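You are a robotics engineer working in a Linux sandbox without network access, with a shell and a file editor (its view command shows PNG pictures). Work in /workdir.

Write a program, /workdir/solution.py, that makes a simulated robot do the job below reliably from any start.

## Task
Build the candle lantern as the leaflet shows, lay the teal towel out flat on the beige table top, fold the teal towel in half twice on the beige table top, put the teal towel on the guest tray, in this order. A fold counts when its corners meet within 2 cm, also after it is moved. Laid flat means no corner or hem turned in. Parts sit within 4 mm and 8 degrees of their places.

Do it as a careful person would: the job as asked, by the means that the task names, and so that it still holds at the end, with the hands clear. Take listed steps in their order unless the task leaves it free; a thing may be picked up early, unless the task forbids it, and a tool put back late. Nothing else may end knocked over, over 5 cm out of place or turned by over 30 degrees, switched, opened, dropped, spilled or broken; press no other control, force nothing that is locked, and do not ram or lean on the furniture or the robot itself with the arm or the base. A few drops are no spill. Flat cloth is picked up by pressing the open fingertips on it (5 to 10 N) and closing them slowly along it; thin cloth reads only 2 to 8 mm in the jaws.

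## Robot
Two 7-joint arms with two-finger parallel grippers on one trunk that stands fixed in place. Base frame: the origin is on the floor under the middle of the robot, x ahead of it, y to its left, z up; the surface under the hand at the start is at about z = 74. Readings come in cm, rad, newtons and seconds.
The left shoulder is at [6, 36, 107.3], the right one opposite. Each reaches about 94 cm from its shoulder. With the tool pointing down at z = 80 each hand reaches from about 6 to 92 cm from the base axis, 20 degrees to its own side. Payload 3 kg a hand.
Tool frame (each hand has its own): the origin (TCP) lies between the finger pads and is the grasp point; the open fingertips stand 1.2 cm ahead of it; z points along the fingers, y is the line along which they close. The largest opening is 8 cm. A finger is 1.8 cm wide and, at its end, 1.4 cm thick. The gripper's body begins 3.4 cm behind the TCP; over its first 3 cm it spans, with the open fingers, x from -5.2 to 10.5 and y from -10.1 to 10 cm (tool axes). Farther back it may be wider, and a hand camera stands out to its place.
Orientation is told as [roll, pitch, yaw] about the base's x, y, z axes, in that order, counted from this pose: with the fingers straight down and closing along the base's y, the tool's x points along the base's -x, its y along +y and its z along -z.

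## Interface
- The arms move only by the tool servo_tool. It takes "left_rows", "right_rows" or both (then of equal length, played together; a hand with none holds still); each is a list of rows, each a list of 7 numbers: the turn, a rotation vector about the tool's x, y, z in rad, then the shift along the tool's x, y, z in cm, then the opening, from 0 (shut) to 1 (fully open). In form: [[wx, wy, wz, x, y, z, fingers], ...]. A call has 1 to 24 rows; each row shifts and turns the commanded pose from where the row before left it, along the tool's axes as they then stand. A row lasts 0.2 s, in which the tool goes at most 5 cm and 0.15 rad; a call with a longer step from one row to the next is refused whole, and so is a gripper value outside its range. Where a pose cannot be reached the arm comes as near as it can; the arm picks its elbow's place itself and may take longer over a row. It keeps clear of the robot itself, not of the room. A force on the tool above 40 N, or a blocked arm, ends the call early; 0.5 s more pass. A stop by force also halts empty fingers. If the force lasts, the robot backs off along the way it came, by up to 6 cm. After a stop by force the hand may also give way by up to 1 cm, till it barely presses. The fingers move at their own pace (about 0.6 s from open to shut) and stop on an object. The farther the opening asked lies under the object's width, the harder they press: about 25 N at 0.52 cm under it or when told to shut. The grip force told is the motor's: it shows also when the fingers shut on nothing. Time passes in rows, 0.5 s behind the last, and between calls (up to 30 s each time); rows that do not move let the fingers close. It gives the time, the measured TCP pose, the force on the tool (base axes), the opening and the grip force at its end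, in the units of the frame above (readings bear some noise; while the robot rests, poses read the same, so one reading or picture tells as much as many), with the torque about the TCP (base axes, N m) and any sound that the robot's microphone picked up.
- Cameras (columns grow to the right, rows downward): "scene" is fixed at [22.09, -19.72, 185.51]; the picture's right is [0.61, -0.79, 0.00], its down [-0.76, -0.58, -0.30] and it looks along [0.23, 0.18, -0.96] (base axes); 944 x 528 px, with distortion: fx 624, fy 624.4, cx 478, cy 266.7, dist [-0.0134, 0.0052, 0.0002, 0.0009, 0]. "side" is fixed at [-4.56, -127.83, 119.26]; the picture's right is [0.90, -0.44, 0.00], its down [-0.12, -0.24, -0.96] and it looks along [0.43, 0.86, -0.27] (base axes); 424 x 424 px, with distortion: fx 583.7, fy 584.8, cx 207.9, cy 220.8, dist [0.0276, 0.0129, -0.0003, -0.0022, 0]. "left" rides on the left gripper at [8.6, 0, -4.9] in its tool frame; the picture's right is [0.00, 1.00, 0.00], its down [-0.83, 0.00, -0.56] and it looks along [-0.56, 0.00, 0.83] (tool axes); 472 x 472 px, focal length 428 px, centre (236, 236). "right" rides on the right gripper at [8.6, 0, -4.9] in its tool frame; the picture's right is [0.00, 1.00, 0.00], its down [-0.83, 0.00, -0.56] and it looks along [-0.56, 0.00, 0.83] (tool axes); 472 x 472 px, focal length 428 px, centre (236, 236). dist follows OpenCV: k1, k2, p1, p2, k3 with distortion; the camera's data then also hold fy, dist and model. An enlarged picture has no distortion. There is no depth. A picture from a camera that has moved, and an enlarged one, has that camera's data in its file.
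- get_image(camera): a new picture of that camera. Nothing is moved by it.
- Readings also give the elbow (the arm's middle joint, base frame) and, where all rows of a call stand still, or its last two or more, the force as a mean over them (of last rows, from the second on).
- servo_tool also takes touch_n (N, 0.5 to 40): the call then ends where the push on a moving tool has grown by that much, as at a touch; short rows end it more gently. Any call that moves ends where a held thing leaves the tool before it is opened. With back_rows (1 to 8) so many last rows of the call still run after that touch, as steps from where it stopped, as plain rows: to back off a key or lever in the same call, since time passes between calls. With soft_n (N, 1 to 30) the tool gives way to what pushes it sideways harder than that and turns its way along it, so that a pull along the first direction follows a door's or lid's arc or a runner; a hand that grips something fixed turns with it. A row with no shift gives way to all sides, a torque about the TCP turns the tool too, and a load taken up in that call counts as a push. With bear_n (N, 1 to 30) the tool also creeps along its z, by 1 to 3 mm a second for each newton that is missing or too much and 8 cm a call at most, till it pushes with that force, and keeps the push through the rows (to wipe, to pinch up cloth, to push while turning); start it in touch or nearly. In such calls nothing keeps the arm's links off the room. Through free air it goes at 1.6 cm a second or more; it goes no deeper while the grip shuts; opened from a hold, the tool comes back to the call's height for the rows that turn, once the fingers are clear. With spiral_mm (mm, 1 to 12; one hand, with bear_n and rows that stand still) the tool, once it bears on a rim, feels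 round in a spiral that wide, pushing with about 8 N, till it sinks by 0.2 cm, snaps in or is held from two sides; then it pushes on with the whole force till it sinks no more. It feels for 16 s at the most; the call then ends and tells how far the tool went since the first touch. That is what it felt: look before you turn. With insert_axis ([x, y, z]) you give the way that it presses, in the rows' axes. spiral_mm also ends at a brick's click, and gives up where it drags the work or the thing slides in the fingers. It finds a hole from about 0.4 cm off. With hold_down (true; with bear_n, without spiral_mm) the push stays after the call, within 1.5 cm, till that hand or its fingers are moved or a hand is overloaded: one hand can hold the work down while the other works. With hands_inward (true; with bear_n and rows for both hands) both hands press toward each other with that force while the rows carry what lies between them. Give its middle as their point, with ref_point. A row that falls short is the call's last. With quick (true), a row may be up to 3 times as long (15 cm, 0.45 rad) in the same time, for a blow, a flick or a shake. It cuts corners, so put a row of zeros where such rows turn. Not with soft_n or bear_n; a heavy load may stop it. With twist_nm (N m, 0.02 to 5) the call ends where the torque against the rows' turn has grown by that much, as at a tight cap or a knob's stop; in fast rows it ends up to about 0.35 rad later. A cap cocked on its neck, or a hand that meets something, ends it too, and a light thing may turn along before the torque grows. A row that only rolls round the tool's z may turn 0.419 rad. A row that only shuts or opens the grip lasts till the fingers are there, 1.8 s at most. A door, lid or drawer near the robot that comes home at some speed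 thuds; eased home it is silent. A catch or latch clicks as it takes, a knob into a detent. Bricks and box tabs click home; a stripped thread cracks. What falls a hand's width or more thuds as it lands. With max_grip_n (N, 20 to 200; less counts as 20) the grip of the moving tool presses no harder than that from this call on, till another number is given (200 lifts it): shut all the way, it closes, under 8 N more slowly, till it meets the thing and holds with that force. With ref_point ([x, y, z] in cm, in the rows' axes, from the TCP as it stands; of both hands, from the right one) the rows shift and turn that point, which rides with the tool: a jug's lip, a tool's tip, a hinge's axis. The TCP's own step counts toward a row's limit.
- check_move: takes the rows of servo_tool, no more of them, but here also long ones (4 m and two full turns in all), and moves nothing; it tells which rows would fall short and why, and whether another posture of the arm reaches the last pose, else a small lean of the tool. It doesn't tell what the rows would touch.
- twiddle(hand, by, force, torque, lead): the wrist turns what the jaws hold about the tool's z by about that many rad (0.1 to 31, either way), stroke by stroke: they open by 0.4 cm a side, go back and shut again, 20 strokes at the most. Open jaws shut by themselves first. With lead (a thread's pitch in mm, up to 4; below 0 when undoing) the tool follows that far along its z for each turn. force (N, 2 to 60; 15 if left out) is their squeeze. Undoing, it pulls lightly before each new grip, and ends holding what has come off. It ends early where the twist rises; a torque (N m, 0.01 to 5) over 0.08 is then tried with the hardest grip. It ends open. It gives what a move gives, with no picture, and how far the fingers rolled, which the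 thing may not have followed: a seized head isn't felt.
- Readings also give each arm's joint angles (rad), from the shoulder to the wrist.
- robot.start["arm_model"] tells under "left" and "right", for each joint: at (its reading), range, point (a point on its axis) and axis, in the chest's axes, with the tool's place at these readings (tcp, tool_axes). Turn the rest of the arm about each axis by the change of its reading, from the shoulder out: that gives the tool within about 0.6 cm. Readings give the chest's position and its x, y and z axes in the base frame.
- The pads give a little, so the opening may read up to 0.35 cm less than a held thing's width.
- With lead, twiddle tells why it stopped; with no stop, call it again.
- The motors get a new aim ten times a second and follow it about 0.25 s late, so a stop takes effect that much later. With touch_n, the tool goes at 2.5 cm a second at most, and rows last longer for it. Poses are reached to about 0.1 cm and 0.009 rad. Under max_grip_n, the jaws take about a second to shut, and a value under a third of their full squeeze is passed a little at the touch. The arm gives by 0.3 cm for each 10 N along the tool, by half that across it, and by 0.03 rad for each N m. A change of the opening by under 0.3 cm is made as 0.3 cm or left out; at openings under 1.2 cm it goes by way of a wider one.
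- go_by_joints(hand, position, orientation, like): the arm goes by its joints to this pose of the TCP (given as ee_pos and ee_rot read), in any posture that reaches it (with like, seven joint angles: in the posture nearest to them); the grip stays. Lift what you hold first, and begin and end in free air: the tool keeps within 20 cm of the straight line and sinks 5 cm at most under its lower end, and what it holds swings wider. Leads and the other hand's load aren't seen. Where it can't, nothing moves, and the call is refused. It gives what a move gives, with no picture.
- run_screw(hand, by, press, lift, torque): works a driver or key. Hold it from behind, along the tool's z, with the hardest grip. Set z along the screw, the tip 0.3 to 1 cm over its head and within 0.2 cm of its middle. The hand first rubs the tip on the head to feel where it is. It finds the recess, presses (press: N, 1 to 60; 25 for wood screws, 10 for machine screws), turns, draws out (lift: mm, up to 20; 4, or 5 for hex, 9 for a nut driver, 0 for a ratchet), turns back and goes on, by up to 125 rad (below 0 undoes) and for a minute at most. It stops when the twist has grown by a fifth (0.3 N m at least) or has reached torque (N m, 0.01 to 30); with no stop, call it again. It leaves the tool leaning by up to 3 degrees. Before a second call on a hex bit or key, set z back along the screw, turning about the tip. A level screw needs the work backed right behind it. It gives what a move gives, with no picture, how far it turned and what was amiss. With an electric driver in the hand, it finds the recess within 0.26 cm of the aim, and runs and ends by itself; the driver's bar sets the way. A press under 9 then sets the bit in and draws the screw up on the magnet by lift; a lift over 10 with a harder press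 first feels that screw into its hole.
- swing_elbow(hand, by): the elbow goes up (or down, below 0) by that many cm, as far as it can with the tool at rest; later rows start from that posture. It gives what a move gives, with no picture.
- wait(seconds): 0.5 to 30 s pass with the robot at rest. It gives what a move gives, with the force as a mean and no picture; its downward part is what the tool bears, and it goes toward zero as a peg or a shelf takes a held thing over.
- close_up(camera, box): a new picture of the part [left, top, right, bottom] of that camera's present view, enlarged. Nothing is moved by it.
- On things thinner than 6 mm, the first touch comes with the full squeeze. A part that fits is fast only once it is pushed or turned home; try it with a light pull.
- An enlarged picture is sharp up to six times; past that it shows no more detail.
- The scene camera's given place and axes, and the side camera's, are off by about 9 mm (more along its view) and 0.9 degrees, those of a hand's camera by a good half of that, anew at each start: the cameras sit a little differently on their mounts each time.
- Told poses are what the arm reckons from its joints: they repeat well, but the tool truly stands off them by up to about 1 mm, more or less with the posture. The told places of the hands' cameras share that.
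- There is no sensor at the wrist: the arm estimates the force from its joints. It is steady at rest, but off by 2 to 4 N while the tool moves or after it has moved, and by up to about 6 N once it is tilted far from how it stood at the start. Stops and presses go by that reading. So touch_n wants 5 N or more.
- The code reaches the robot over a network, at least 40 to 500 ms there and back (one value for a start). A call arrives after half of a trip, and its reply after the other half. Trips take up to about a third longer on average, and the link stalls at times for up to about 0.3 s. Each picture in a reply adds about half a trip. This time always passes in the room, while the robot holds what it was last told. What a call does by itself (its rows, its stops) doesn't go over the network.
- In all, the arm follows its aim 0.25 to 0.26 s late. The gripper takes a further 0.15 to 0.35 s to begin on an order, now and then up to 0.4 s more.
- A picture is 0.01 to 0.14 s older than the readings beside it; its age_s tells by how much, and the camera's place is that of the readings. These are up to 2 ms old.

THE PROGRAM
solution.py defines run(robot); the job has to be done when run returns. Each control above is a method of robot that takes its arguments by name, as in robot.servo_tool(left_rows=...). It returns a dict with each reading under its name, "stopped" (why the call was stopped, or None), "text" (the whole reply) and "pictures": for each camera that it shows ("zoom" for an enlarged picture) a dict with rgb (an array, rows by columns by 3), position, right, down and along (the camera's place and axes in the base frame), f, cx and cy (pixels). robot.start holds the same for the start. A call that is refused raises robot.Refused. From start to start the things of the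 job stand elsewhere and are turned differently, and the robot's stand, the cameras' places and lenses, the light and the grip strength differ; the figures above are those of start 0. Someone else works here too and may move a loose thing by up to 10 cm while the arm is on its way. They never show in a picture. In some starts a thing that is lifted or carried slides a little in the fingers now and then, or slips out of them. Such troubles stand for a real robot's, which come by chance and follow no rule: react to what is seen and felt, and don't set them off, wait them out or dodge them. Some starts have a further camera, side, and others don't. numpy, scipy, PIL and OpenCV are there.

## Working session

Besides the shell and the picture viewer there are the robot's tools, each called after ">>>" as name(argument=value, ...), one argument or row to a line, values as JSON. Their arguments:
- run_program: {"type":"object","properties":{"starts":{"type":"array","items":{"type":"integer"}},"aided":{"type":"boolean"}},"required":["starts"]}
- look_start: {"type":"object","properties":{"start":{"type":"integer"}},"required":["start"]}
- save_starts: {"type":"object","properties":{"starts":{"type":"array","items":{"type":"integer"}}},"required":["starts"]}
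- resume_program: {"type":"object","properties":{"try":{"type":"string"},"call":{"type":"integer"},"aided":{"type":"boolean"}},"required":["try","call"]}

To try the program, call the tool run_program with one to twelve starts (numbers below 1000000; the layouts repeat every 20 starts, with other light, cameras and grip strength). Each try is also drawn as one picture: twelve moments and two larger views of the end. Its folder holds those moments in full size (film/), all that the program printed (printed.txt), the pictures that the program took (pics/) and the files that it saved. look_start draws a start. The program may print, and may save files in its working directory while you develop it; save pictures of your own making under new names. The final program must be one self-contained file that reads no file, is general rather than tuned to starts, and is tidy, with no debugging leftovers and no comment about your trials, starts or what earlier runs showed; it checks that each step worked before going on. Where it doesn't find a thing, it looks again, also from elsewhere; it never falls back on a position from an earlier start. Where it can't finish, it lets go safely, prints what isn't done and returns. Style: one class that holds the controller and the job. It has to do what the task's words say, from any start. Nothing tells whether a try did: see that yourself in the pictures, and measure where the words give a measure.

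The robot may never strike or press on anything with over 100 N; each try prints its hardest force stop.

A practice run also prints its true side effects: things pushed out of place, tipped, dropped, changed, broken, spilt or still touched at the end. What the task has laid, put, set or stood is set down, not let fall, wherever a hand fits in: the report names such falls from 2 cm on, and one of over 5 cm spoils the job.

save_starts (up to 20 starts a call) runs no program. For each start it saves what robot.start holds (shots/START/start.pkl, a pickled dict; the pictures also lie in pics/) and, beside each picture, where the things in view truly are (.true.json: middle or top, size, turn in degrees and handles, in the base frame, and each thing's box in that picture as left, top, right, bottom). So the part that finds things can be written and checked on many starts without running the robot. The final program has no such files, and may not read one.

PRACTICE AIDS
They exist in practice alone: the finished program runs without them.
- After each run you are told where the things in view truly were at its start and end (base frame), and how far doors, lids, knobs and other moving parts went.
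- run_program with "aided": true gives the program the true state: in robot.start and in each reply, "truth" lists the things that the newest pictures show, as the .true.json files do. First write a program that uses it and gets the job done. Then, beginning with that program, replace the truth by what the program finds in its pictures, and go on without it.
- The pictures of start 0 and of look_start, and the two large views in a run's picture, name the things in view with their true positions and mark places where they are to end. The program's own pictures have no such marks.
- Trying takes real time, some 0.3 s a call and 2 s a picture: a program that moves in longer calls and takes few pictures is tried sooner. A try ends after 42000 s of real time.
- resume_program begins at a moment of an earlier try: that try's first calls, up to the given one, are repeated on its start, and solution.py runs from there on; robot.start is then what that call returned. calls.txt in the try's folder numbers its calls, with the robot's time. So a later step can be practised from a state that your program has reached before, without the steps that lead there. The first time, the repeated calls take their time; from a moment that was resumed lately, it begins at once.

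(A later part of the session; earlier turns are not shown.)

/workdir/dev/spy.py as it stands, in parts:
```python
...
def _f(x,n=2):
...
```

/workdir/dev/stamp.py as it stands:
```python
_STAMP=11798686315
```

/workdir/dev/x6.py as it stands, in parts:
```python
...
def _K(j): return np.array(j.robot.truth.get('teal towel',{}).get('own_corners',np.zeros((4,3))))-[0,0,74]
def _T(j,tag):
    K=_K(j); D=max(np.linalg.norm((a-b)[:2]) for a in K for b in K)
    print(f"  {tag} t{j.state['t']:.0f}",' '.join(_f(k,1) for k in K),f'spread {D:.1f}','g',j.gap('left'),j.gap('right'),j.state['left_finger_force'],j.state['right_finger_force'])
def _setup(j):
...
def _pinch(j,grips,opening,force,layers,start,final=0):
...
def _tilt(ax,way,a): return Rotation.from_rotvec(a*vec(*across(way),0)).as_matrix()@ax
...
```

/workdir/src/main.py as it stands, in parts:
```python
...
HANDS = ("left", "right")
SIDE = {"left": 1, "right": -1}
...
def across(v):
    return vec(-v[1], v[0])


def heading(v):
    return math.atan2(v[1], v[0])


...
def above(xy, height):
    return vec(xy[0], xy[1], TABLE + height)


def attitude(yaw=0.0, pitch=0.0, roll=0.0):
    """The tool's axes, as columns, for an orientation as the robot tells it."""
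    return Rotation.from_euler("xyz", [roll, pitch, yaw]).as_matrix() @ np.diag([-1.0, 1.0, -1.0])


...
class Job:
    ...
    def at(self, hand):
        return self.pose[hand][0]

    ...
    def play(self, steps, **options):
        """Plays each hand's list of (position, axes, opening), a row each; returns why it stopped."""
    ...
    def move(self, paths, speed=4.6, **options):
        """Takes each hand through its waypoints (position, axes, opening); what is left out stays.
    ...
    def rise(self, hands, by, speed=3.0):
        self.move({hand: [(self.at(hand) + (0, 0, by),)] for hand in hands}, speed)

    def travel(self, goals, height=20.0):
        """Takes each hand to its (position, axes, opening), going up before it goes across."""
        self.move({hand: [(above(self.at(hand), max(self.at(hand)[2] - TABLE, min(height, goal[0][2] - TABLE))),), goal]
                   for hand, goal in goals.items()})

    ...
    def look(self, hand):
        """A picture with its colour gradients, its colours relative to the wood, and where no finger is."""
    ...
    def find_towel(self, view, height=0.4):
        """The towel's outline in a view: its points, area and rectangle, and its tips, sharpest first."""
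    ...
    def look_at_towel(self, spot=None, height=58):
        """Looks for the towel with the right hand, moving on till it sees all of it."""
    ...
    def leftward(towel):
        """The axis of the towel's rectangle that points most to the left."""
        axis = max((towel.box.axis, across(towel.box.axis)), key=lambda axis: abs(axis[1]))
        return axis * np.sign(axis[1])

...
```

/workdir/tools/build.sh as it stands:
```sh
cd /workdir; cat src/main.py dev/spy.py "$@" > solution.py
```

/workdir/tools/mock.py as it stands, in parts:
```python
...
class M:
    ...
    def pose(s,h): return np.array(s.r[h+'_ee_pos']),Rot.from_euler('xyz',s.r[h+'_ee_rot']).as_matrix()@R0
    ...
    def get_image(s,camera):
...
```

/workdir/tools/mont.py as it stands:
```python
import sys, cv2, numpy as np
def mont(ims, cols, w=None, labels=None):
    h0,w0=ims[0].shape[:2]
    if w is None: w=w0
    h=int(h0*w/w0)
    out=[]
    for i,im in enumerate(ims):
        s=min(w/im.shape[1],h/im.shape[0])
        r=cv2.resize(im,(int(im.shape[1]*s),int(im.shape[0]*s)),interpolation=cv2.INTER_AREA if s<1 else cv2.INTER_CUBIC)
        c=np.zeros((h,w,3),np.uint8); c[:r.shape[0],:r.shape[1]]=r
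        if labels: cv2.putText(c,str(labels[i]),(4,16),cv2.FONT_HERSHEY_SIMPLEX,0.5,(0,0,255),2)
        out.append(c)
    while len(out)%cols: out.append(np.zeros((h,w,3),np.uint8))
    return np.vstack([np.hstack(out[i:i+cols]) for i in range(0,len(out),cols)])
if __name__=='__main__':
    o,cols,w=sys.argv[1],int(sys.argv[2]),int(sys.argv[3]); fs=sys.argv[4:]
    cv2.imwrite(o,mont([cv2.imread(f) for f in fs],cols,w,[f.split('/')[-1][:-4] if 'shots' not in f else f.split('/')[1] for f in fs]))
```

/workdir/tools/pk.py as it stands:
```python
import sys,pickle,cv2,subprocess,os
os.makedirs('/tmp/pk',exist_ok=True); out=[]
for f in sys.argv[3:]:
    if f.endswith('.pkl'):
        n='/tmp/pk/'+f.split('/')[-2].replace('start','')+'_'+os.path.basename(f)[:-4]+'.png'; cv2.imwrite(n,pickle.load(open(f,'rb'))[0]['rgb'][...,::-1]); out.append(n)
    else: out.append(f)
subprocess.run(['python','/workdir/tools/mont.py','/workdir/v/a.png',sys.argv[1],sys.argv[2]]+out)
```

View /workdir/v/a.png

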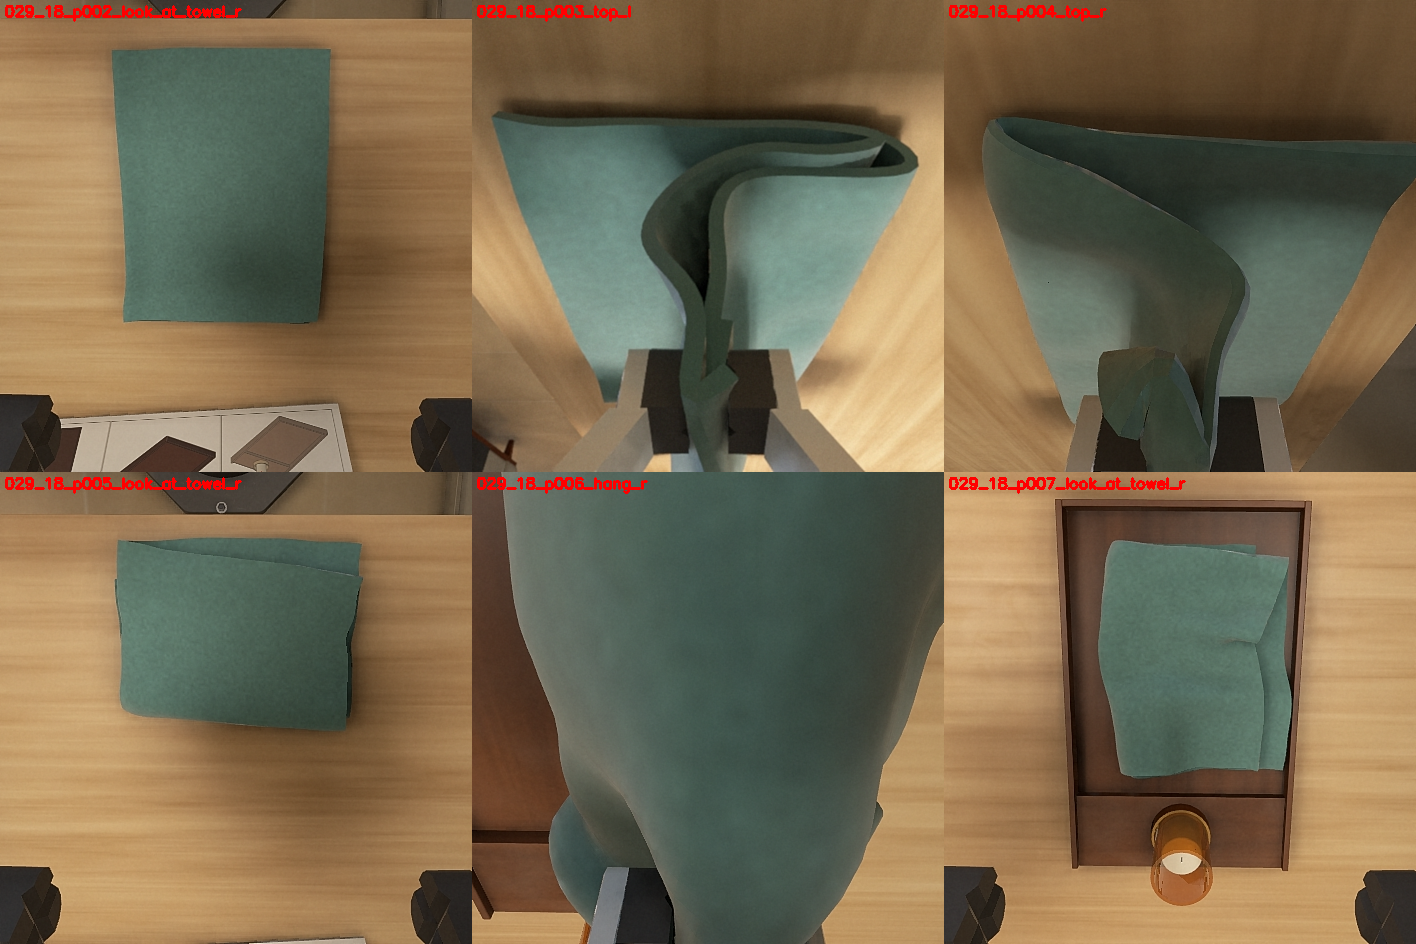

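```bash
cd /workdir
cat > dev/x11.py <<'E'
def _snap(j,tag,cam='right'):
    j.robot.stack+= [tag,'s']; j.robot.get_image(camera=cam); del j.robot.stack[-2:]
def _high(j,half,V):
    grips,hem={},{}; axis=j.leftward(half); out=-across(axis); A,O=((half.points-half.box.middle)@np.c_[axis,out]).T
    for h,along in(('left',half.box.width/2-V.a),('right',V.b-half.box.width/2)):
        ax=attitude(heading(axis)-math.pi/2-SIDE[h]*math.pi/2,-.25); base=half.box.middle+along*axis-1.2*ax[:2,2]
        o=O[np.abs(A-along)<1]; lo,hi=np.percentile(o,[1,99]); print(h,'edges',_f(base+lo*out),_f(base+hi*out))
        grips[h]=(base+(hi-V.c)*out,ax); hem[h]=base+(lo+V.drag)*out
    j.travel({h:(above(xy,14),ax,V.gap) for h,(xy,ax) in grips.items()})
    _pinch(j,grips,V.gap,V.force,2,3.8)
    P=lambda pts:{h:[(above(hem[h]+s*out,z),_tilt(grips[h][1],-out,r)) for s,z,r in pts] for h in HANDS}
    j.move(P(V.up),3); _T(j,'top'); print('   TCP',_f(j.at('left'),1),'elb',j.state['left_elbow'],j.state['right_elbow'])
    j.move(P(V.mid),2); _T(j,'mid'); _snap(j,'mid','left')
    K=_K(j); d=np.mean([k[0] for k in K if k[2]<1.5])-hem['left'][0]; print('   hem moved',round(d,2))
    for h in HANDS: hem[h]=hem[h]+d*out
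    j.move(P(V.down),2); _T(j,'low'); print('   TCP',_f(j.at('left'),1))
    j.play({h:[(j.at(h)+(0,0,.02*i),j.pose[h][1],g) for i,g in enumerate((1.5,2.5,3.5,5,5))] for h in HANDS})
    for h in HANDS: j.held[h]=None
    j.rise(HANDS,10,2); _T(j,'gone'); _snap(j,'gone','left')
    return j.look_at_towel((hem['left']+hem['right'])/2+8*out,42)
def _job(j):
    _setup(j); half=j.find_towel(j.look('right')); _T(j,'half')
    V=Record(a=2.5,b=3.0,c=2.7,gap=5.6,force=10,drag=2.0,up=[(20,8.5,0),(7,20,0)],mid=[(6,16,0),(5,11,0)],down=[(4.3,7,0),(4.2,4,0)])
    _high(j,half,V)
E
cat tools/go.sh; sh tools/go.sh "18 3" dev/x6.py dev/x11.py
```

```text
# go.sh "layout stage" files... : mock, then build with a fresh stamp
cd /workdir; M=$1; shift
echo "_STAMP=$(date +%s)" > dev/stamp.py; sh tools/build.sh dev/stamp.py "$@" && python3 tools/mock.py $M; grep -A12 Traceback /tmp/mock/log.txt; tail -2 /tmp/mock/log.txt | cut -c1-160
echo "_STAMP=1$(date +%s)" > dev/stamp.py; sh tools/build.sh dev/stamp.py "$@"
Traceback (most recent call last):
  File "/workdir/solution.py", line 1080, in run
    try: _job(j)
         ~~~~^^^
  File "/workdir/solution.py", line 1170, in _job
    _high(j,half,V)
    ~~~~~^^^^^^^^^^
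  File "/workdir/solution.py", line 1166, in _high
    return j.look_at_towel((hem['left']+hem['right'])/2+8*out,42)
           ~~~~~~~~~~~~~~~^^^^^^^^^^^^^^^^^^^^^^^^^^^^^^^^^^^^^^^
  File "/workdir/solution.py", line 1033, in w
    r=fn(self,*a,**k); out=_f(r);
  File "/workdir/solution.py", line 663, in look_at_towel
RuntimeError: the towel was not found
END 44.0 real 0
```

>>> resume_program(
  try="runs/020_start18",
  call=154,
  aided=true,
)

```text
start 18: the program ran to its end; ended at 332 s after 17 calls; force stops 0; side effects: none; picture: runs/030_start18/film.png
truly, at the start (base frame, cm): brass candle cup middle [45.7, 14.0, 75.1], turned 26.0 degrees; votive candle middle [77.5, 14.0, 76.7], turned 110.0 degrees; amber glass chimney middle [68.1, 30.9, 78.2], turned -30.0 degrees; teal towel middle [64.9, -14.2, 76.1], its own corners [[61.0, -8.5, 74.3], [74.8, -5.3, 75.4], [67.1, -28.9, 74.3], [53.9, -10.4, 75.0]], 28% lying open; beige table top top [73.4, -14.0, 74.0], turned -90.0 degrees; guest tray top [56.9, -48.5, 74.6], turned -90.0 degrees; guest tray middle [60.4, -48.5, 75.1], turned -90.0 degrees; leaflet middle [93.0, -2.0, 87.3], turned -86.0 degrees
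truly, at the end (base frame, cm): brass candle cup middle [74.0, -48.4, 75.7], turned 26.0 degrees; votive candle middle [74.0, -48.3, 77.7], turned 110.0 degrees; amber glass chimney middle [74.0, -48.3, 79.2], turned -30.0 degrees; teal towel middle [47.4, 5.3, 75.7], its own corners [[49.6, 16.0, 78.8], [43.1, 16.1, 74.7], [42.7, 15.2, 74.3], [50.0, 15.2, 76.7]], 21% lying open; beige table top top [73.4, -14.0, 74.0], turned -90.0 degrees; guest tray top [56.9, -48.5, 74.6], turned -90.0 degrees
```

```bash
cd /workdir; d=$(ls -d runs/* | tail -1); cut -c1-200 $d/log.txt; python3 tools/pk.py 3 472 $d/p00[2-4]*.pkl
```

```text
  half t284 [69.8 16.3 0.8] [40.2 16.2 0.7] [40.2 15.3 0.3] [69.8 15.6 0.3] spread 29.6 g 7.99 7.99 0.0 0.0
left edges [40.15 14.55] [69.95 14.55]
right edges [40.35 -3.95] [70.12 -3.95]
  closed t296 [67.9 16.2 0.9] [42.9 16.4 0.6] [42.5 15.5 0.3] [67.7 15.4 0.3] spread 25.4 g 1.18 1.44 23.4 25.7
  top t301 [49.6 16.2 18.8] [43.1 16.1 0.6] [42.8 15.2 0.3] [49.3 15.5 18.4] spread 6.9 g 1.06 0.98 20.5 23.2
   TCP [49.1 14.5 93.9] elb [12.81, 32.6, 139.09] [16.71, -30.8, 137.71]
  mid t302 [47.7 16.3 10.0] [43.1 16.1 0.6] [42.8 15.2 0.3] [47.4 15.5 9.6] spread 5.0 g 1.06 0.96 20.6 23.7
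   hem moved 0.8
  low t304 [47.7 16.2 3.0] [43.1 16.1 0.6] [42.7 15.2 0.3] [47.3 15.4 2.6] spread 5.1 g 1.06 0.98 20.4 23.5
   TCP [47.1 14.5 78.1]
  gone t324 [49.6 16.0 4.8] [43.1 16.1 0.7] [42.7 15.2 0.3] [50.0 15.2 2.7] spread 7.3 g 5.04 4.99 0.0 0.1
332s #17 look_at_towel  -> towel(area 290 24.8x13.0 at [47.2 4.9] ax [0.00 1.00] tips [41 17]108 [43 -6]124 [54 16]126 [52 -6]134 [49 -7]152) v4 T [49.6 16.0 4.8] [43.1 16.1 0.7] [42.7 15.2 0.3] [50.0
END 332.2 real 465
```

View /workdir/v/a.png

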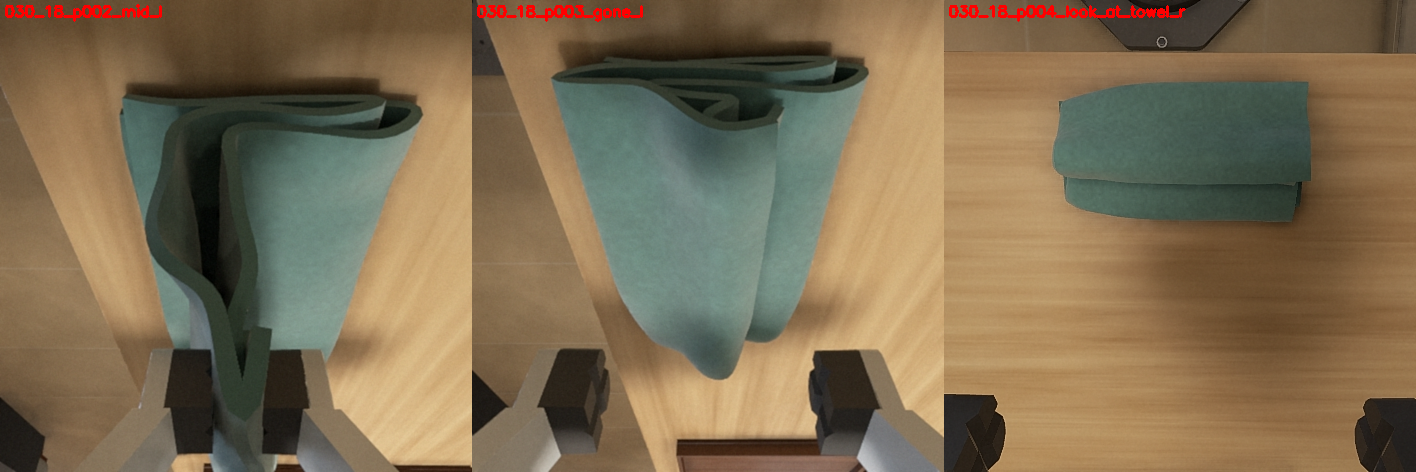

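```bash
cd /workdir
sed -i 's/up=\[(20,8.5,0),(7,20,0)\],mid=\[(6,16,0),(5,11,0)\],down=\[(4.3,7,0),(4.2,4,0)\]/up=[(22,5.5,0),(17,6.5,0)],mid=[(9,7,0)],down=[(5,6.5,0),(3.8,4.5,0)]/; s/if k\[2\]<1.5\])-hem/if abs(k[2])<1.5] or [hem["left"][0]])-hem/' dev/x11.py; sed -i "s/j.move(P(V.down),2); _T(j,'low');/j.move(P(V.down),2); _T(j,'low'); _snap(j,'low','left');/" dev/x11.py; tail -3 dev/x11.py; sh tools/go.sh "18 3" dev/x6.py dev/x11.py
```

```text
    _setup(j); half=j.find_towel(j.look('right')); _T(j,'half')
    V=Record(a=2.5,b=3.0,c=2.7,gap=5.6,force=10,drag=2.0,up=[(22,5.5,0),(17,6.5,0)],mid=[(9,7,0)],down=[(5,6.5,0),(3.8,4.5,0)])
    _high(j,half,V)
26s #17 look_at_towel  -> towel(area 343 22.6x15.2 at [62.8 -11.0] ax [0.00 1.00] tips [71 -21]108 [71 1]108 [56 -22]137 [56 1]137) v5 T 
END 25.8 real 0
```

>>> resume_program(
  try="runs/020_start18",
  call=154,
  aided=true,
)

```text
start 18: the program ran to its end; ended at 321 s after 18 calls; force stops 0; side effects: none; picture: runs/031_start18/film.png
truly, at the start (base frame, cm): brass candle cup middle [45.7, 14.0, 75.1], turned 26.0 degrees; votive candle middle [77.5, 14.0, 76.7], turned 110.0 degrees; amber glass chimney middle [68.1, 30.9, 78.2], turned -30.0 degrees; teal towel middle [64.9, -14.2, 76.1], its own corners [[61.0, -8.5, 74.3], [74.8, -5.3, 75.4], [67.1, -28.9, 74.3], [53.9, -10.4, 75.0]], 28% lying open; beige table top top [73.4, -14.0, 74.0], turned -90.0 degrees; guest tray top [56.9, -48.5, 74.6], turned -90.0 degrees; guest tray middle [60.4, -48.5, 75.1], turned -90.0 degrees; leaflet middle [93.0, -2.0, 87.3], turned -86.0 degrees
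truly, at the end (base frame, cm): brass candle cup middle [74.0, -48.4, 75.7], turned 26.0 degrees; votive candle middle [74.0, -48.3, 77.7], turned 110.0 degrees; amber glass chimney middle [74.0, -48.3, 79.2], turned -30.0 degrees; teal towel middle [49.4, 5.3, 75.6], its own corners [[48.2, 16.3, 78.0], [43.2, 16.0, 74.6], [42.8, 15.2, 74.3], [48.4, 15.6, 77.4]], 23% lying open; beige table top top [73.4, -14.0, 74.0], turned -90.0 degrees; guest tray top [56.9, -48.5, 74.6], turned -90.0 degrees
```

```bash
cd /workdir; d=$(ls -d runs/* | tail -1); cut -c1-200 $d/log.txt; python3 tools/pk.py 4 400 $d/p00[2-5]*.pkl
```

```text
  half t284 [69.8 16.3 0.8] [40.2 16.2 0.7] [40.2 15.3 0.3] [69.8 15.6 0.3] spread 29.6 g 7.99 7.99 0.0 0.0
left edges [40.15 14.55] [69.95 14.55]
right edges [40.35 -3.95] [70.12 -3.95]
  closed t296 [67.9 16.2 0.8] [42.8 16.3 0.6] [42.4 15.5 0.3] [67.7 15.4 0.3] spread 25.5 g 1.18 1.58 25.1 24.4
  top t299 [59.6 16.3 5.3] [43.2 16.0 0.6] [42.8 15.1 0.3] [59.3 15.5 5.0] spread 16.8 g 1.06 0.96 22.0 25.5
   TCP [59.1 14.5 80.5] elb [28.41, 32.0, 130.82] [30.01, -28.81, 128.3]
  mid t301 [51.7 16.3 5.8] [43.2 16.0 0.6] [42.8 15.2 0.3] [51.4 15.6 5.5] spread 9.0 g 1.06 0.96 21.8 26.5
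   hem moved 0.85
  low t303 [47.2 16.2 3.3] [43.2 16.0 1.2] [42.8 15.2 0.3] [46.9 15.5 3.0] spread 4.5 g 1.06 0.96 21.7 26.4
   TCP [46.7 14.5 78.5]
  gone t312 [48.2 16.3 4.0] [43.2 16.0 0.6] [42.8 15.2 0.3] [48.4 15.6 3.4] spread 5.6 g 4.97 5.04 0.1 0.1
321s #18 look_at_towel  -> towel(area 318 24.8x14.8 at [49.8 4.9] ax [0.00 1.00] tips [57 16]116 [43 -5]121 [55 -6]121 [43 16]128 [47 -7]149 [48 18]150) v5 T [48.2 16.3 4.0] [43.2 16.0 0.6] [42.8 15.2
END 321.2 real 267
```

View /workdir/v/a.png

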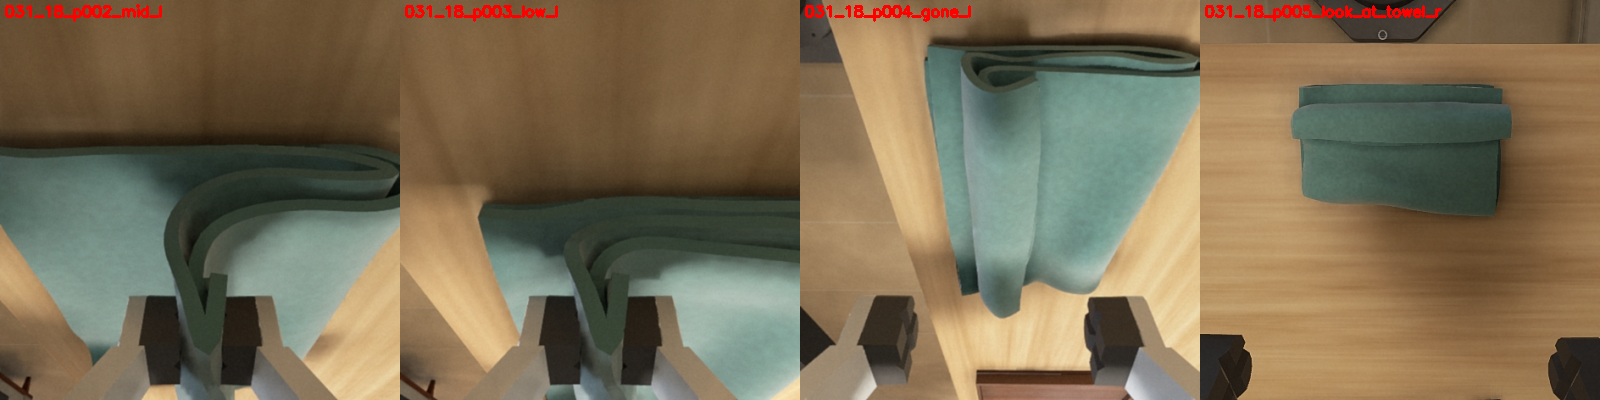

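```bash
cd /workdir
ls runs | tr '\n' ' '; echo; for r in 010 013 014 015 017; do for d in runs/${r}_*; do echo "== $d"; (cat $d/log.txt 2>/dev/null || cat $d/printed.txt) | cut -c1-190 | tail -14; done; done; grep -h "second_fold\|first_fold" runs/016*/log.txt | cut -c1-230
```

```text
002_start0 003_start0 004_start1 004_start17 004_start4 005_start1 005_start17 005_start4 006_start0 006_start1 006_start12 006_start13 006_start16 006_start18 006_start2 006_start3 006_start4 006_start5 006_start7 006_start9 007_start117 007_start137 007_start157 007_start17 007_start177 007_start197 007_start217 007_start237 007_start37 007_start57 007_start77 007_start97 008_start18 009_start18 010_start18 011_start18 012_start18 013_start18 014_start18 015_start18 016_start20 016_start21 016_start22 016_start24 016_start25 016_start257 016_start26 016_start28 016_start31 016_start33 016_start34 016_start38 017_start25 018_start18 019_start0 019_start1 019_start2 019_start3 020_start18 021_start18 022_start18 023_start18 024_start18 025_start18 026_start18 027_start18 028_start18 029_start18 030_start18 031_start18 
== runs/010_start18
[314.2] fold2 area 351 real 547 | L [52.04, 32.76, 115.74] 7.99 [1.1, 1.2, 2.8] | R [55.99, -11.04, 105.6] 7.99 [-2.1, -0.8, -0.6] None
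       [[62.9, -16.7, 76.7], [64.3, -18.7, 75.3], [65.9, -17.5, 74.9], [65.5, -17.3, 74.3]] 0.27 77.9
packet [58.30312347 -6.59906673] 16.029449462890625 23.275468826293945 [0.03091304 0.99952208]
[319.4] touch | L [52.03, 32.75, 115.75] 7.99 [1.3, 0.6, 2.3] | R [58.12, -6.81, 77.07] 7.99 [-1.9, -0.3, 2.1] None
[324.3] pinched [24.9] | L [52.01, 32.76, 115.76] 7.99 [1.1, 0.4, 2.3] | R [58.21, -6.67, 76.81] 2.14 [-2.0, 0.6, 11.2] None
[326.3] lifted | L [52.04, 32.75, 115.75] 7.99 [0.6, 0.2, 2.4] | R [58.07, -6.75, 78.18] 2.02 [-1.2, 0.2, 0.6] None
[326.3] pinch3 real 680 | L [52.04, 32.75, 115.75] 7.99 [0.6, 0.2, 2.4] | R [58.07, -6.75, 78.18] 2.02 [-1.2, 0.2, 0.6] None
       [[62.9, -14.0, 76.7], [63.7, -15.7, 75.3], [65.3, -14.7, 74.9], [65.0, -14.5, 74.3]] 0.17 80.9
[331.2] carried real 758 | L [52.06, 32.73, 115.73] 7.99 [-0.4, -0.9, 2.8] | R [56.85, -48.56, 91.39] 1.94 [-2.9, -1.2, -0.5] None
       [[51.8, -54.3, 85.6], [53.5, -55.0, 82.2], [54.4, -55.9, 81.8], [55.7, -54.7, 80.1]] 0.1 94.0
[333.7] down real 804 | L [52.01, 32.78, 115.76] 7.99 [-1.2, 0.3, 1.2] | R [57.09, -48.73, 78.71] 1.97 [-0.8, -1.7, 15.6] None
       [[49.9, -54.2, 77.4], [49.0, -54.9, 74.9], [52.4, -56.0, 74.9], [56.4, -55.1, 74.8]] 0.15 81.6
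[347.2] tray area 213 real 964 | L [52.04, 32.74, 115.75] 7.99 [-0.5, 0.2, 2.4] | R [54.98, -48.54, 105.6] 7.97 [-1.0, -1.6, -2.3] None
       [[47.6, -54.6, 76.6], [46.3, -54.8, 74.9], [52.6, -56.0, 74.9], [56.3, -55.1, 74.9]] 0.18 82.0
== runs/013_start18
    for var in (1,4,2): drape(s,{'right':xy+A(0,10)},A(0,1),22.4,3.2,{'right':rot()},f'h2{var}',var)
                        ~~~~~^^^^^^^^^^^^^^^^^^^^^^^^^^^^^^^^^^^^^^^^^^^^^^^^^^^^^^^^^^^^^^^^^^^^^^^
  File "solution.py", line 400, in drape
    s.play({h:[(A(*(E[h]-e*b),TZ+z),RR[h],0) for b,z in way] for h in E},quick=True)
    ~~~~~~^^^^^^^^^^^^^^^^^^^^^^^^^^^^^^^^^^^^^^^^^^^^^^^^^^^^^^^^^^^^^^^^^^^^^^^^^^
  File "solution.py", line 33, in play
    r=s.note(s.r.servo_tool(**a,**kw))
             ~~~~~~~~~~~~~~^^^^^^^^^^
           ~~~~~~~~~~~~^^
Refused: row 2 steps farther than a row can; nothing moved
== runs/014_start18
[310.7] fold2 area 344 real 354 | L [52.0, 32.8, 115.66] 7.99 [-0.4, 2.2, 3.7] | R [50.75, 0.53, 105.64] 7.99 [-0.8, -0.8, -0.7] None
       [[62.9, -9.5, 74.3], [61.4, -11.0, 74.8], [61.7, -11.3, 75.4], [61.9, -9.6, 76.2]] 0.27 78.3
rect [54.33226013 -0.3713274 ] 15.276611328125 23.711341857910156 [-0.12252657  0.99246523]
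[317.4] touch | L [51.97, 32.8, 115.68] 7.99 [-0.6, -0.7, 4.1] | R [54.49, -2.04, 76.91] 7.99 [-2.7, -1.8, 3.3] stopped in row 4 (right hand): the force on the tool changed by as much as was
[322.5] pinched [25.9] | L [51.96, 32.8, 115.68] 7.99 [0.0, 0.1, 4.2] | R [54.62, -2.01, 76.68] 1.68 [-2.0, -0.3, 11.2] None
[323.7] lifted | L [51.98, 32.8, 115.67] 7.99 [0.4, 0.3, 3.0] | R [54.39, -2.1, 78.06] 1.66 [-0.9, 0.8, -0.8] None
h3a [54.39, -2.1, 78.06] [[61.5, -9.1, 74.3], [60.1, -10.7, 74.8], [60.2, -10.9, 75.4], [60.9, -8.9, 75.7]]
h3b [58.13, -48.52, 85.5] [[66.8, -45.8, 77.9], [67.6, -46.6, 80.4], [68.0, -46.6, 81.6], [66.1, -44.8, 81.8]]
h3c [58.22, -48.51, 78.46] [[66.2, -45.3, 74.9], [67.3, -44.1, 75.2], [68.0, -44.5, 76.0], [65.8, -43.1, 76.5]]
[332.6] down | L [51.96, 32.81, 115.67] 7.99 [1.6, -0.3, 0.9] | R [58.22, -48.51, 78.46] 1.63 [-3.0, -1.1, 4.3] None
h3d [58.06, -48.6, 77.38] [[65.5, -44.0, 74.9], [66.6, -42.2, 74.9], [68.1, -42.4, 75.7], [66.2, -40.8, 76.2]]
[337.0] opened | L [51.97, 32.8, 115.67] 7.99 [0.6, -0.7, 0.5] | R [58.06, -48.6, 77.38] 7.97 [-2.2, -1.2, 3.5] None
[340.7] tray area 308 real 628 | L [51.98, 32.8, 115.67] 7.99 [0.6, -1.4, 0.8] | R [56.35, -48.35, 106.03] 7.99 [-1.3, -2.0, -2.1] None
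       [[65.6, -44.2, 74.9], [66.7, -42.4, 74.9], [68.2, -42.5, 75.5], [66.4, -41.0, 76.1]] 0.22 79.7
== runs/015_start18
       [[59.5, -8.8, 74.3], [60.1, -11.6, 74.3], [60.1, -12.2, 74.8], [57.5, -10.1, 76.1]] 0.28 78.4
rect [53.62151337  0.61940765] 16.306774139404297 24.439678192138672 [0.05121467 0.99868767]
[322.4] touch | L [52.03, 32.9, 115.67] 7.94 [0.6, -1.0, 3.0] | R [53.87, 5.76, 76.71] 7.37 [-2.5, -1.2, 3.2] None
[327.9] pinched [24.2] | L [52.02, 32.91, 115.67] 7.94 [0.5, -1.2, 2.7] | R [53.95, 5.89, 76.65] 1.68 [-3.4, 0.7, 10.7] None
[329.1] lifted | L [52.05, 32.91, 115.66] 7.94 [0.7, -1.5, 3.1] | R [53.81, 5.69, 78.03] 1.66 [-1.8, -0.4, -2.3] None
h3a [53.81, 5.69, 78.03] [[60.0, -6.6, 74.3], [60.7, -9.4, 74.3], [60.7, -9.8, 74.8], [58.2, -7.3, 76.2]]
h3b [65.19, -48.61, 92.76] [[63.4, -40.4, 78.9], [67.0, -40.0, 76.7], [67.9, -39.6, 77.6], [69.1, -42.8, 79.7]]
H 17.200000000000003
h3c [51.66, -48.62, 79.06] [[62.5, -40.5, 74.9], [65.3, -39.7, 74.9], [65.5, -39.7, 75.4], [63.9, -42.6, 76.7]]
[344.4] down | L [52.03, 32.91, 115.67] 7.94 [0.3, 0.4, 0.9] | R [51.73, -48.72, 77.64] 1.54 [-2.5, -1.1, 2.8] stopped in row 5 (right hand): the force on the tool changed by as much as was 
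h3d [51.64, -48.68, 77.16] [[66.5, -41.3, 74.9], [69.4, -40.8, 74.9], [69.6, -40.9, 75.4], [67.7, -43.6, 76.8]]
[353.4] opened | L [52.02, 32.92, 115.67] 7.94 [-0.1, -0.1, 1.9] | R [51.64, -48.68, 77.16] 7.97 [-3.3, -1.2, 6.2] None
[358.5] tray area 402 real 627 | L [52.05, 32.9, 115.66] 7.94 [-1.0, 1.1, 1.9] | R [55.24, -48.35, 105.82] 7.99 [-2.4, -1.3, -1.8] None
       [[66.5, -41.3, 74.9], [69.4, -40.8, 74.9], [69.6, -40.9, 75.4], [67.7, -43.6, 76.8]] 0.27 78.8
== runs/017_start25
407s #17 look_at_towel  -> towel(area 306 20.8x15.8 at [51.8 -10.1] ax [0.00 1.00] tips [58 -20]103 [44 -20]106 [45 -1]122 [59 0]135) v5 T [54.9 -9.8 2.8] [50.4 -8.8 2.7] [57.9 -20.2 0.3] [5
  before t409 [54.9 -9.8 2.8] [50.4 -8.8 2.7] [57.9 -20.2 0.3] [58.7 -20.1 1.4] spread 14.0 g 7.4 f [3.2, -1.3, -0.4] R [52.5 -14.8 89.9]
   !! #21 stopped in row 12 (right hand): the held thing left the tool; the commanded pose is now the measured one
421s #23 pinch 7.4 11.0 -> (right) [54.5 -12.9 2.8] [51.7 -10.5 3.4] [57.5 -22.2 0.3] [58.3 -22.1 1.3] open 0.23 | R[52.6 -14.8 78.8] g1.1 f[1 -2 -4]
MISS
  pinched t421 [54.5 -12.9 2.8] [51.7 -10.5 3.4] [57.5 -22.2 0.3] [58.3 -22.1 1.3] spread 13.3 g 1.1 f [1.1, -2.3, -3.9] R [52.6 -14.8 78.8]
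   SHORT right [] [63.5 -39.6 93.2] [57.1 -22.8 94.9] [1.628, 1.33, -1.67, 2.169, 1.323, 1.513, 0.653]
   SHORT left [] [49.1 -11.8 104.9] [51.6 3.9 108.6] [0.133, -0.08, 0.447, 2.169, 0.188, 0.864, -0.447]
  hang t429 [59.3 -24.0 18.4] [59.8 -20.7 17.0] [57.4 -22.7 0.3] [58.1 -22.8 1.2] spread 3.3 g 1.03 f [-0.1, -0.3, -1.2] R [57.1 -22.7 95.0]
  low t432 [53.1 -40.7 3.3] [53.7 -37.4 4.9] [58.5 -26.5 0.3] [59.2 -27.2 1.3] spread 15.2 g 1.03 f [1.2, -2.5, 0.9] R [50.6 -39.6 79.2]
  touch t434 [53.6 -40.6 2.6] [53.7 -37.6 4.0] [58.5 -26.5 0.3] [59.2 -27.2 1.3] spread 14.9 g 1.03 f [-1.4, -1.4, 5.8] R [51.2 -39.6 77.7]
  placed t441 [47.5 -48.0 0.9] [54.5 -35.0 4.0] [58.5 -26.5 0.3] [59.3 -27.2 1.2] spread 24.2 g 7.97 f [3.1, -0.8, -4.1] R [51.3 -39.6 85.0]
447s #36 look_at_towel  -> towel(area 456 25.8x25.4 at [53.9 -31.7] ax [0.91 0.41] tips [42 -34]112 [46 -22]113 [47 -48]114 [62 -21]141) v9 T [47.5 -48.0 0.9] [54.5 -35.0 4.0] [58.5 -26.5 0.
END 447.2 real 699
```

```bash
cd /workdir; for d in runs/02[1-8]*; do echo "== $d"; grep -v "look_at_towel\|edges\|TCP\|END" $d/log.txt | cut -c1-150 | tail -7; done; cat dev/spy.py
```

```text
== runs/021_start18
  rolled t307 [75.2 15.7 2.6] [71.1 15.4 2.6] [73.6 13.9 0.8] [74.7 14.4 0.8] spread 4.1 g 1.46 1.46 0.8 1.4
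  laid t311 [57.1 15.6 1.6] [54.5 14.9 0.3] [57.6 13.6 0.3] [58.1 14.4 0.7] spread 3.6 g 1.44 1.46 1.1 1.1
  released t314 [57.1 15.5 1.6] [54.6 14.9 0.3] [57.7 13.5 0.3] [58.2 14.3 0.7] spread 3.6 g 4.94 4.97 0.1 0.0
  closed t333 [57.5 12.9 1.6] [54.7 13.1 0.3] [57.8 11.6 0.3] [58.3 12.4 0.7] spread 3.7 g 7.94 1.7 0.2 25.4
  hang t339 [60.4 12.2 5.4] [54.9 9.0 1.0] [59.6 9.9 4.2] [60.6 10.5 4.5] spread 6.4 g 7.94 1.63 0.0 25.7
  low t341 [60.5 6.1 1.2] [55.7 7.3 0.3] [59.7 4.6 0.3] [60.7 5.3 0.5] spread 5.4 g 7.94 1.63 0.0 25.3
  placed t349 [60.1 9.3 1.2] [55.3 10.1 0.3] [59.4 7.7 0.3] [60.4 8.5 0.5] spread 5.3 g 7.94 7.97 0.1 0.2
== runs/022_start18
variant 0 02:12:40
(a=2.60 b=3.60 c=2.40 roll=0.00 gap=5.60 force=10 final=0 end=4.00 s=-11.50 wide=5 sweep=0) [67.39 14.33] [67.51 -3.23]
  closed t297 [67.9 16.2 0.9] [43.0 16.4 0.6] [42.6 15.5 0.3] [67.8 15.4 0.2] spread 25.3 g 1.01 1.39 24.4 24.1
  top t300 [54.4 16.3 11.3] [43.2 16.4 0.6] [42.7 15.5 0.3] [54.2 15.5 10.7] spread 11.7 g 0.91 1.03 21.4 16.0
  end t302 [44.0 16.3 2.9] [43.1 16.4 0.5] [42.7 15.5 0.2] [43.8 15.5 2.4] spread 1.5 g 0.91 0.96 21.7 25.8
  opened t304 [43.2 14.1 6.6] [43.3 16.5 0.5] [42.8 15.5 0.3] [43.2 13.9 5.7] spread 2.6 g 5.02 4.97 0.2 0.0
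  gone t306 [36.9 16.1 0.3] [43.3 16.5 0.5] [42.8 15.6 0.3] [39.3 15.6 1.7] spread 6.4 g 5.02 4.97 0.0 0.0
== runs/023_start18
variant 1 02:16:30
(a=2.60 b=3.60 c=2.20 roll=0.70 gap=4.60 force=10 final=1.50 end=5.60 s=-11.50 wide=5 sweep=3) [67.59 14.33] [67.71 -3.23]
  closed t295 [68.4 16.2 0.4] [41.9 16.2 0.7] [41.7 15.2 0.3] [68.0 15.4 0.1] spread 26.7 g 1.46 1.32 11.4 5.5
  top t300 [55.2 16.3 11.3] [41.9 16.2 0.7] [41.7 15.2 0.3] [55.3 15.4 10.4] spread 13.6 g 1.44 1.37 1.6 0.9
  end t303 [45.1 16.2 4.8] [41.9 16.2 0.7] [41.7 15.2 0.3] [45.6 15.3 4.0] spread 3.9 g 1.42 1.34 0.5 0.7
  opened t310 [41.9 14.8 6.2] [41.9 16.2 0.7] [41.7 15.2 0.3] [43.0 14.2 5.7] spread 2.3 g 5.02 5.04 0.1 0.0
  gone t312 [39.1 15.8 1.6] [41.9 16.2 0.8] [41.7 15.3 0.3] [41.2 15.4 2.9] spread 2.8 g 5.02 5.04 0.3 0.1
== runs/024_start18
    j.move(P(pts),3); _T(j,str(pts[-1]))
    ~~~~~~^^^^^^^^^^
  File "solution.py", line 1068, in _move
    r=_mv(self,paths,*a,**o)
  File "solution.py", line 178, in move
    raise RuntimeError(stopped)
RuntimeError: stopped in row 7 (right hand): the held thing left the tool; the commanded pose is now the measured one
== runs/025_start18
  closed t295 [68.5 16.3 0.5] [41.9 16.2 0.7] [41.8 15.3 0.3] [68.1 15.5 0.1] spread 26.7 g 1.51 1.18 8.6 6.7
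   !! #6 stopped in row 3 (left hand): the held thing left the tool; the commanded pose is now the measured one
  (14, 26, 1.5) t303 [70.7 16.4 26.4] [72.6 24.2 2.0] [72.6 23.3 0.7] [71.9 15.6 26.3] spread 8.6 g 1.2 1.25 1.6 0.2
  (-11, 10, 0.9) t306 [45.6 16.5 9.5] [63.9 26.0 0.4] [65.9 25.3 0.7] [46.7 16.0 8.7] spread 22.1 g 1.15 1.25 0.7 0.0
  (8, 3.8, 0) t309 [63.4 16.3 2.6] [64.7 26.1 0.4] [66.8 25.3 0.8] [61.9 16.2 1.6] spread 10.3 g 1.2 1.25 2.1 0.0
  opened t312 [62.8 16.2 2.5] [64.2 25.9 0.4] [66.2 25.1 0.8] [60.3 16.3 1.8] spread 10.6 g 4.94 4.97 0.0 0.0
  gone t313 [56.6 16.8 1.6] [64.2 25.9 0.4] [66.2 25.1 0.7] [57.2 15.7 1.4] spread 13.0 g 4.97 4.97 0.2 0.0
== runs/026_start18
(a=2.60 b=3.60 c=2.40 gap=5.20 force=10 final=0 wide=5 sweep=3 path=(((9 8 0.30) (3 15 0.80) (-4 21 1.50)) ((0 17 1.50) (7 11 1.30)) ((1 11 1.10) (-3 
  closed t299 [68.0 16.1 0.6] [42.4 16.1 0.7] [42.1 15.2 0.3] [67.7 15.2 0.2] spread 25.9 g 1.39 1.13 24.5 23.1
  (-4, 21, 1.5) t305 [52.0 16.2 21.2] [45.6 15.8 0.8] [45.7 15.1 0.3] [53.5 15.4 21.0] spread 7.9 g 0.82 0.77 26.4 24.6
  (7, 11, 1.3) t307 [62.9 16.1 11.2] [45.9 15.8 0.8] [45.9 15.1 0.3] [64.3 15.4 10.7] spread 18.4 g 0.79 0.77 25.8 24.4
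  (-5.5, 5.6, 0.7) t309 [50.4 16.2 5.1] [45.9 15.8 0.8] [45.9 15.1 0.3] [51.2 15.4 3.9] spread 5.3 g 0.77 0.72 26.3 23.4
  opened t316 [47.1 15.4 6.4] [45.9 15.8 0.8] [45.9 15.1 0.3] [48.6 14.5 5.9] spread 3.0 g 4.97 5.04 0.0 0.1
  gone t318 [44.8 16.4 1.6] [45.9 15.9 0.8] [45.9 15.1 0.3] [46.9 15.6 2.8] spread 2.2 g 4.97 5.04 0.1 0.1
== runs/027_start18
(a=2.60 b=3.60 c=2.40 gap=5.20 force=10 final=0 wide=5 sweep=0 path=(((9 8 0.10) (3 19 0.50) (3 28 1.20) (14 26 1.50)) ((10 24.50 1.50) (2 21 1.50) (-
  closed t295 [68.2 16.1 0.4] [42.4 16.1 0.7] [42.1 15.2 0.3] [67.8 15.4 0.2] spread 26.1 g 1.39 1.2 24.9 24.9
  (14, 26, 1.5) t302 [70.3 16.3 26.4] [69.4 16.5 1.7] [74.1 16.0 1.3] [71.4 15.6 26.1] spread 4.7 g 0.82 0.82 26.4 23.1
  (-11, 10, 0.9) t305 [45.3 16.3 9.4] [66.3 16.0 0.5] [68.7 15.1 0.7] [46.1 15.6 8.6] spread 23.4 g 0.77 0.79 25.8 22.5
  (8, 3.8, 0) t308 [63.2 16.5 2.6] [66.6 16.0 0.6] [69.1 15.1 0.7] [63.0 15.7 1.1] spread 6.1 g 0.74 0.74 26.3 21.2
  opened t325 [65.0 16.2 2.5] [66.5 16.0 0.5] [69.0 15.2 0.7] [63.9 15.4 1.4] spread 5.1 g 5.04 4.94 0.3 0.0
  gone t326 [65.3 16.2 2.8] [66.5 16.0 0.5] [69.0 15.2 0.7] [63.9 15.4 1.5] spread 5.1 g 5.04 4.94 0.1 0.1
== runs/028_start18
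  File "solution.py", line 1162, in _classic
    ~~~~~~^^^^^^^^^^^^^
  File "solution.py", line 1068, in _move
    r=_mv(self,paths,*a,**o)
  File "solution.py", line 178, in move
    raise RuntimeError(stopped)
RuntimeError: stopped in row 4 (left hand): the arm was blocked; the commanded pose is now the measured one


# ---------------- development logging ----------------
import sys as _sys, pickle as _pickle, traceback as _tb, time as _time
_CAP=620
def _f(x,n=2):
    if isinstance(x,(float,np.floating)): return f'{x:.{n}f}'
    if isinstance(x,np.ndarray): return '['+' '.join(_f(float(v),n) for v in x.ravel())+']' if x.size<=8 else '#'
    if isinstance(x,Record):
        if hasattr(x,'picture'): return f'v{x.n}'
        if hasattr(x,'area'): return f'towel(area {x.area:.0f} {x.box.length:.1f}x{x.box.width:.1f} at {_f(x.box.middle,1)} ax {_f(x.box.axis)} {"" if x.whole else "CUT "}tips '+' '.join(f'{_f(t.point,0)}{t.angle:.0f}' for t in x.tips[:7])+')'
        return '('+' '.join(f'{k}={_f(v,n)}' for k,v in vars(x).items() if k not in('axes','grips'))+')'
    if isinstance(x,dict): return '{'+' '.join(f'{str(k)[:3]}:{_f(v,n)}' for k,v in x.items())+'}'
    if isinstance(x,(list,tuple)): return '('+' '.join(_f(v,n) for v in x[:8])+')'
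    return str(x)
class _Spy:
    def __init__(s,r):
        s.r=r; s.start=r.start; s.Refused=r.Refused; s.truth={}; s.n=0; s.calls=0; s.take(r.start); s.stack=[]; s.job=None
    def take(s,x):
        for t in x.get('truth') or []: s.truth[t['name']+('_top' if 'top' in t else '')]=t
    def __getattr__(s,name):
        def call(**k):
            if s.job.state['t']>_CAP: raise TimeoutError('cap')
            s.calls+=1; x=getattr(s.r,name)(**k); s.take(x)
            if name=='get_image':
                s.n+=1; p=dict(x['pictures'][k['camera']]); tag=s.stack[-2] if len(s.stack)>1 else 'x'
                _pickle.dump((p,x.get('truth'),{**{a:b for a,b in s.job.state.items() if a not in('pictures','truth','arm_model')},'hand':k['camera'],'mount':dict(s.job.mount),'wood':dict(s.job.wood)}),open(f'p{s.n:03d}_{tag}_{k["camera"][0]}.pkl','wb'))
            elif x.get('stopped') and 'as was asked' not in x['stopped']: print(f'   !! #{s.calls} {x["stopped"][:110]}')
            return x
        return call
def _tw(spy):
    t=spy.truth.get('teal towel',{}); K=np.array(t.get('own_corners') or [])
    if not len(K): return ''
    return ' '.join(_f(k-[0,0,74],1) for k in K)+f" open {t.get('lies_open')}"
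def _wrap(name,truth=None,pose=False):
    fn=getattr(Job,name)
    def w(self,*a,**k):
        spy=self.robot; spy.stack.append(name); out='?'
        try:
            r=fn(self,*a,**k); out=_f(r); 
            if name=='look': r.n=spy.n
            return r
        except RuntimeError as e: out='RAISED '+str(e)[:60]; raise
        finally:
            spy.stack.pop()
            if name!='look':
                st=self.state; ex=truth(self,spy,*a) if truth else ''
                if pose: ex+=' | '+' '.join(f"{h[0].upper()}{_f(np.array(st[h+'_ee_pos']),1)} g{st[h+'_finger_gap']} f{_f(np.array(st[h+'_wrist_force']),0)}" for h in HANDS if self.at(h)[2]<110 or self.held[h])
                print(f"{st['t']:.0f}s #{spy.calls} {' '*len(spy.stack)}{name} {' '.join(_f(x,1) for x in a if isinstance(x,(str,float)) or hasattr(x,'picture'))} -> {out} {ex}",flush=True)
    setattr(Job,name,w)
_N={'cup':'brass candle cup','candle':'votive candle','chimney':'amber glass chimney'}
def _tp(spy,n):
    t=spy.truth.get(_N.get(n,n)); return f"T{t['centre']} tilt {t.get('tilt')} yaw {t.get('yaw')}" if t else ''
_fl=Job.look
def _look(self,hand):
    spy=self.robot; spy.stack.append('look'); v=_fl(self,hand); spy.stack.pop(); v.n=spy.n; return v
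Job.look=_look
_wrap('find_tray',lambda j,s:_f(j.tray)+_tp(s,'guest tray'))
_wrap('find_edges',lambda j,s,v:f"near {j.near:.1f} wall {j.wall:.1f} T{s.truth.get('beige table top_top',{}).get('top')}")
_wrap('find_leaflet',lambda j,s,v:_f(j.leaflet)+_tp(s,'leaflet'))
_wrap('find_parts',lambda j,s,n,v:' '.join(_tp(s,k).split(' tilt')[0] for k in n))
_wrap('calibrate',lambda j,s,h,*a:_f(j.mount[h],3))
_wrap('fit_ring'); _wrap('foot_offset'); _wrap('sight_ring'); _wrap('search'); _wrap('free_spot'); _wrap('part_views'); _wrap('survey')
_wrap('pick',lambda j,s,h,n:_tp(s,n),True); _wrap('set_down',None,True); _wrap('insert',lambda j,s,n,b:_tp(s,n)+_tp(s,'guest tray'),True)
_wrap('look_at_towel',lambda j,s,*a:f'v{s.n} T '+_tw(s)); _wrap('pinch',lambda j,s,*a:_tw(s),True); _wrap('take_tip'); _wrap('stretch',None,True); _wrap('drape',lambda j,s,*a:_tw(s),True)
for _n in('long_edge','lies_flat','spread_by_diagonal','spread_by_edge','first_fold','second_fold','put_on_tray','let_go','seated'): _wrap(_n)
_fg=Job.fingers
def _fingers(self,hands,op,**o):
    p=self.at('right').copy(); r=_fg(self,hands,op,**o)
    if 'spiral_mm' in o: print('   SPIRAL from',_f(p),'by',_f(self.at('right')-p))
    return r
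Job.fingers=_fingers
_mv=Job.move
def _move(self,paths,*a,**o):
    r=_mv(self,paths,*a,**o)
    for h,p in paths.items():
        g=[w[0] for w in p if len(w) and w[0] is not None]
        if g and 'touch_n' not in o and np.linalg.norm(g[-1]-self.at(h))>1: print('   SHORT',h,self.robot.stack[-1:],_f(g[-1],1),_f(self.at(h),1),self.state[h+'_joint angles'])
    if self.state['left_elbow'][1]>(self.wall or 60)-9: print('   ELBOW',self.state['left_elbow'])
    return r
Job.move=_move
_LAY={61.33:0,64.05:1,62.8:2,56.39:3,51.23:4,55.45:5,56.58:6,61.77:7,47.97:8,50.57:9,60.44:10,56.5:11,63.5:12,52.71:13,64.25:14,55.01:15,53.52:16,52.31:17,56.28:18,60.8:19}
def _layout(j): return _LAY.get(j.robot.start['left_ee_pos'][0],-1)
def _job(j): j.run()
def run(robot):
    out=_sys.stdout; _sys.stdout=open('log.txt','w'); spy=_Spy(robot); j=spy.job=Job(spy); t0=_time.time()
    try: _job(j)
    except Exception: _tb.print_exc(file=_sys.stdout)
    print('END',j.state['t'],'real',int(_time.time()-t0)); _sys.stdout.close(); _sys.stdout=out
```

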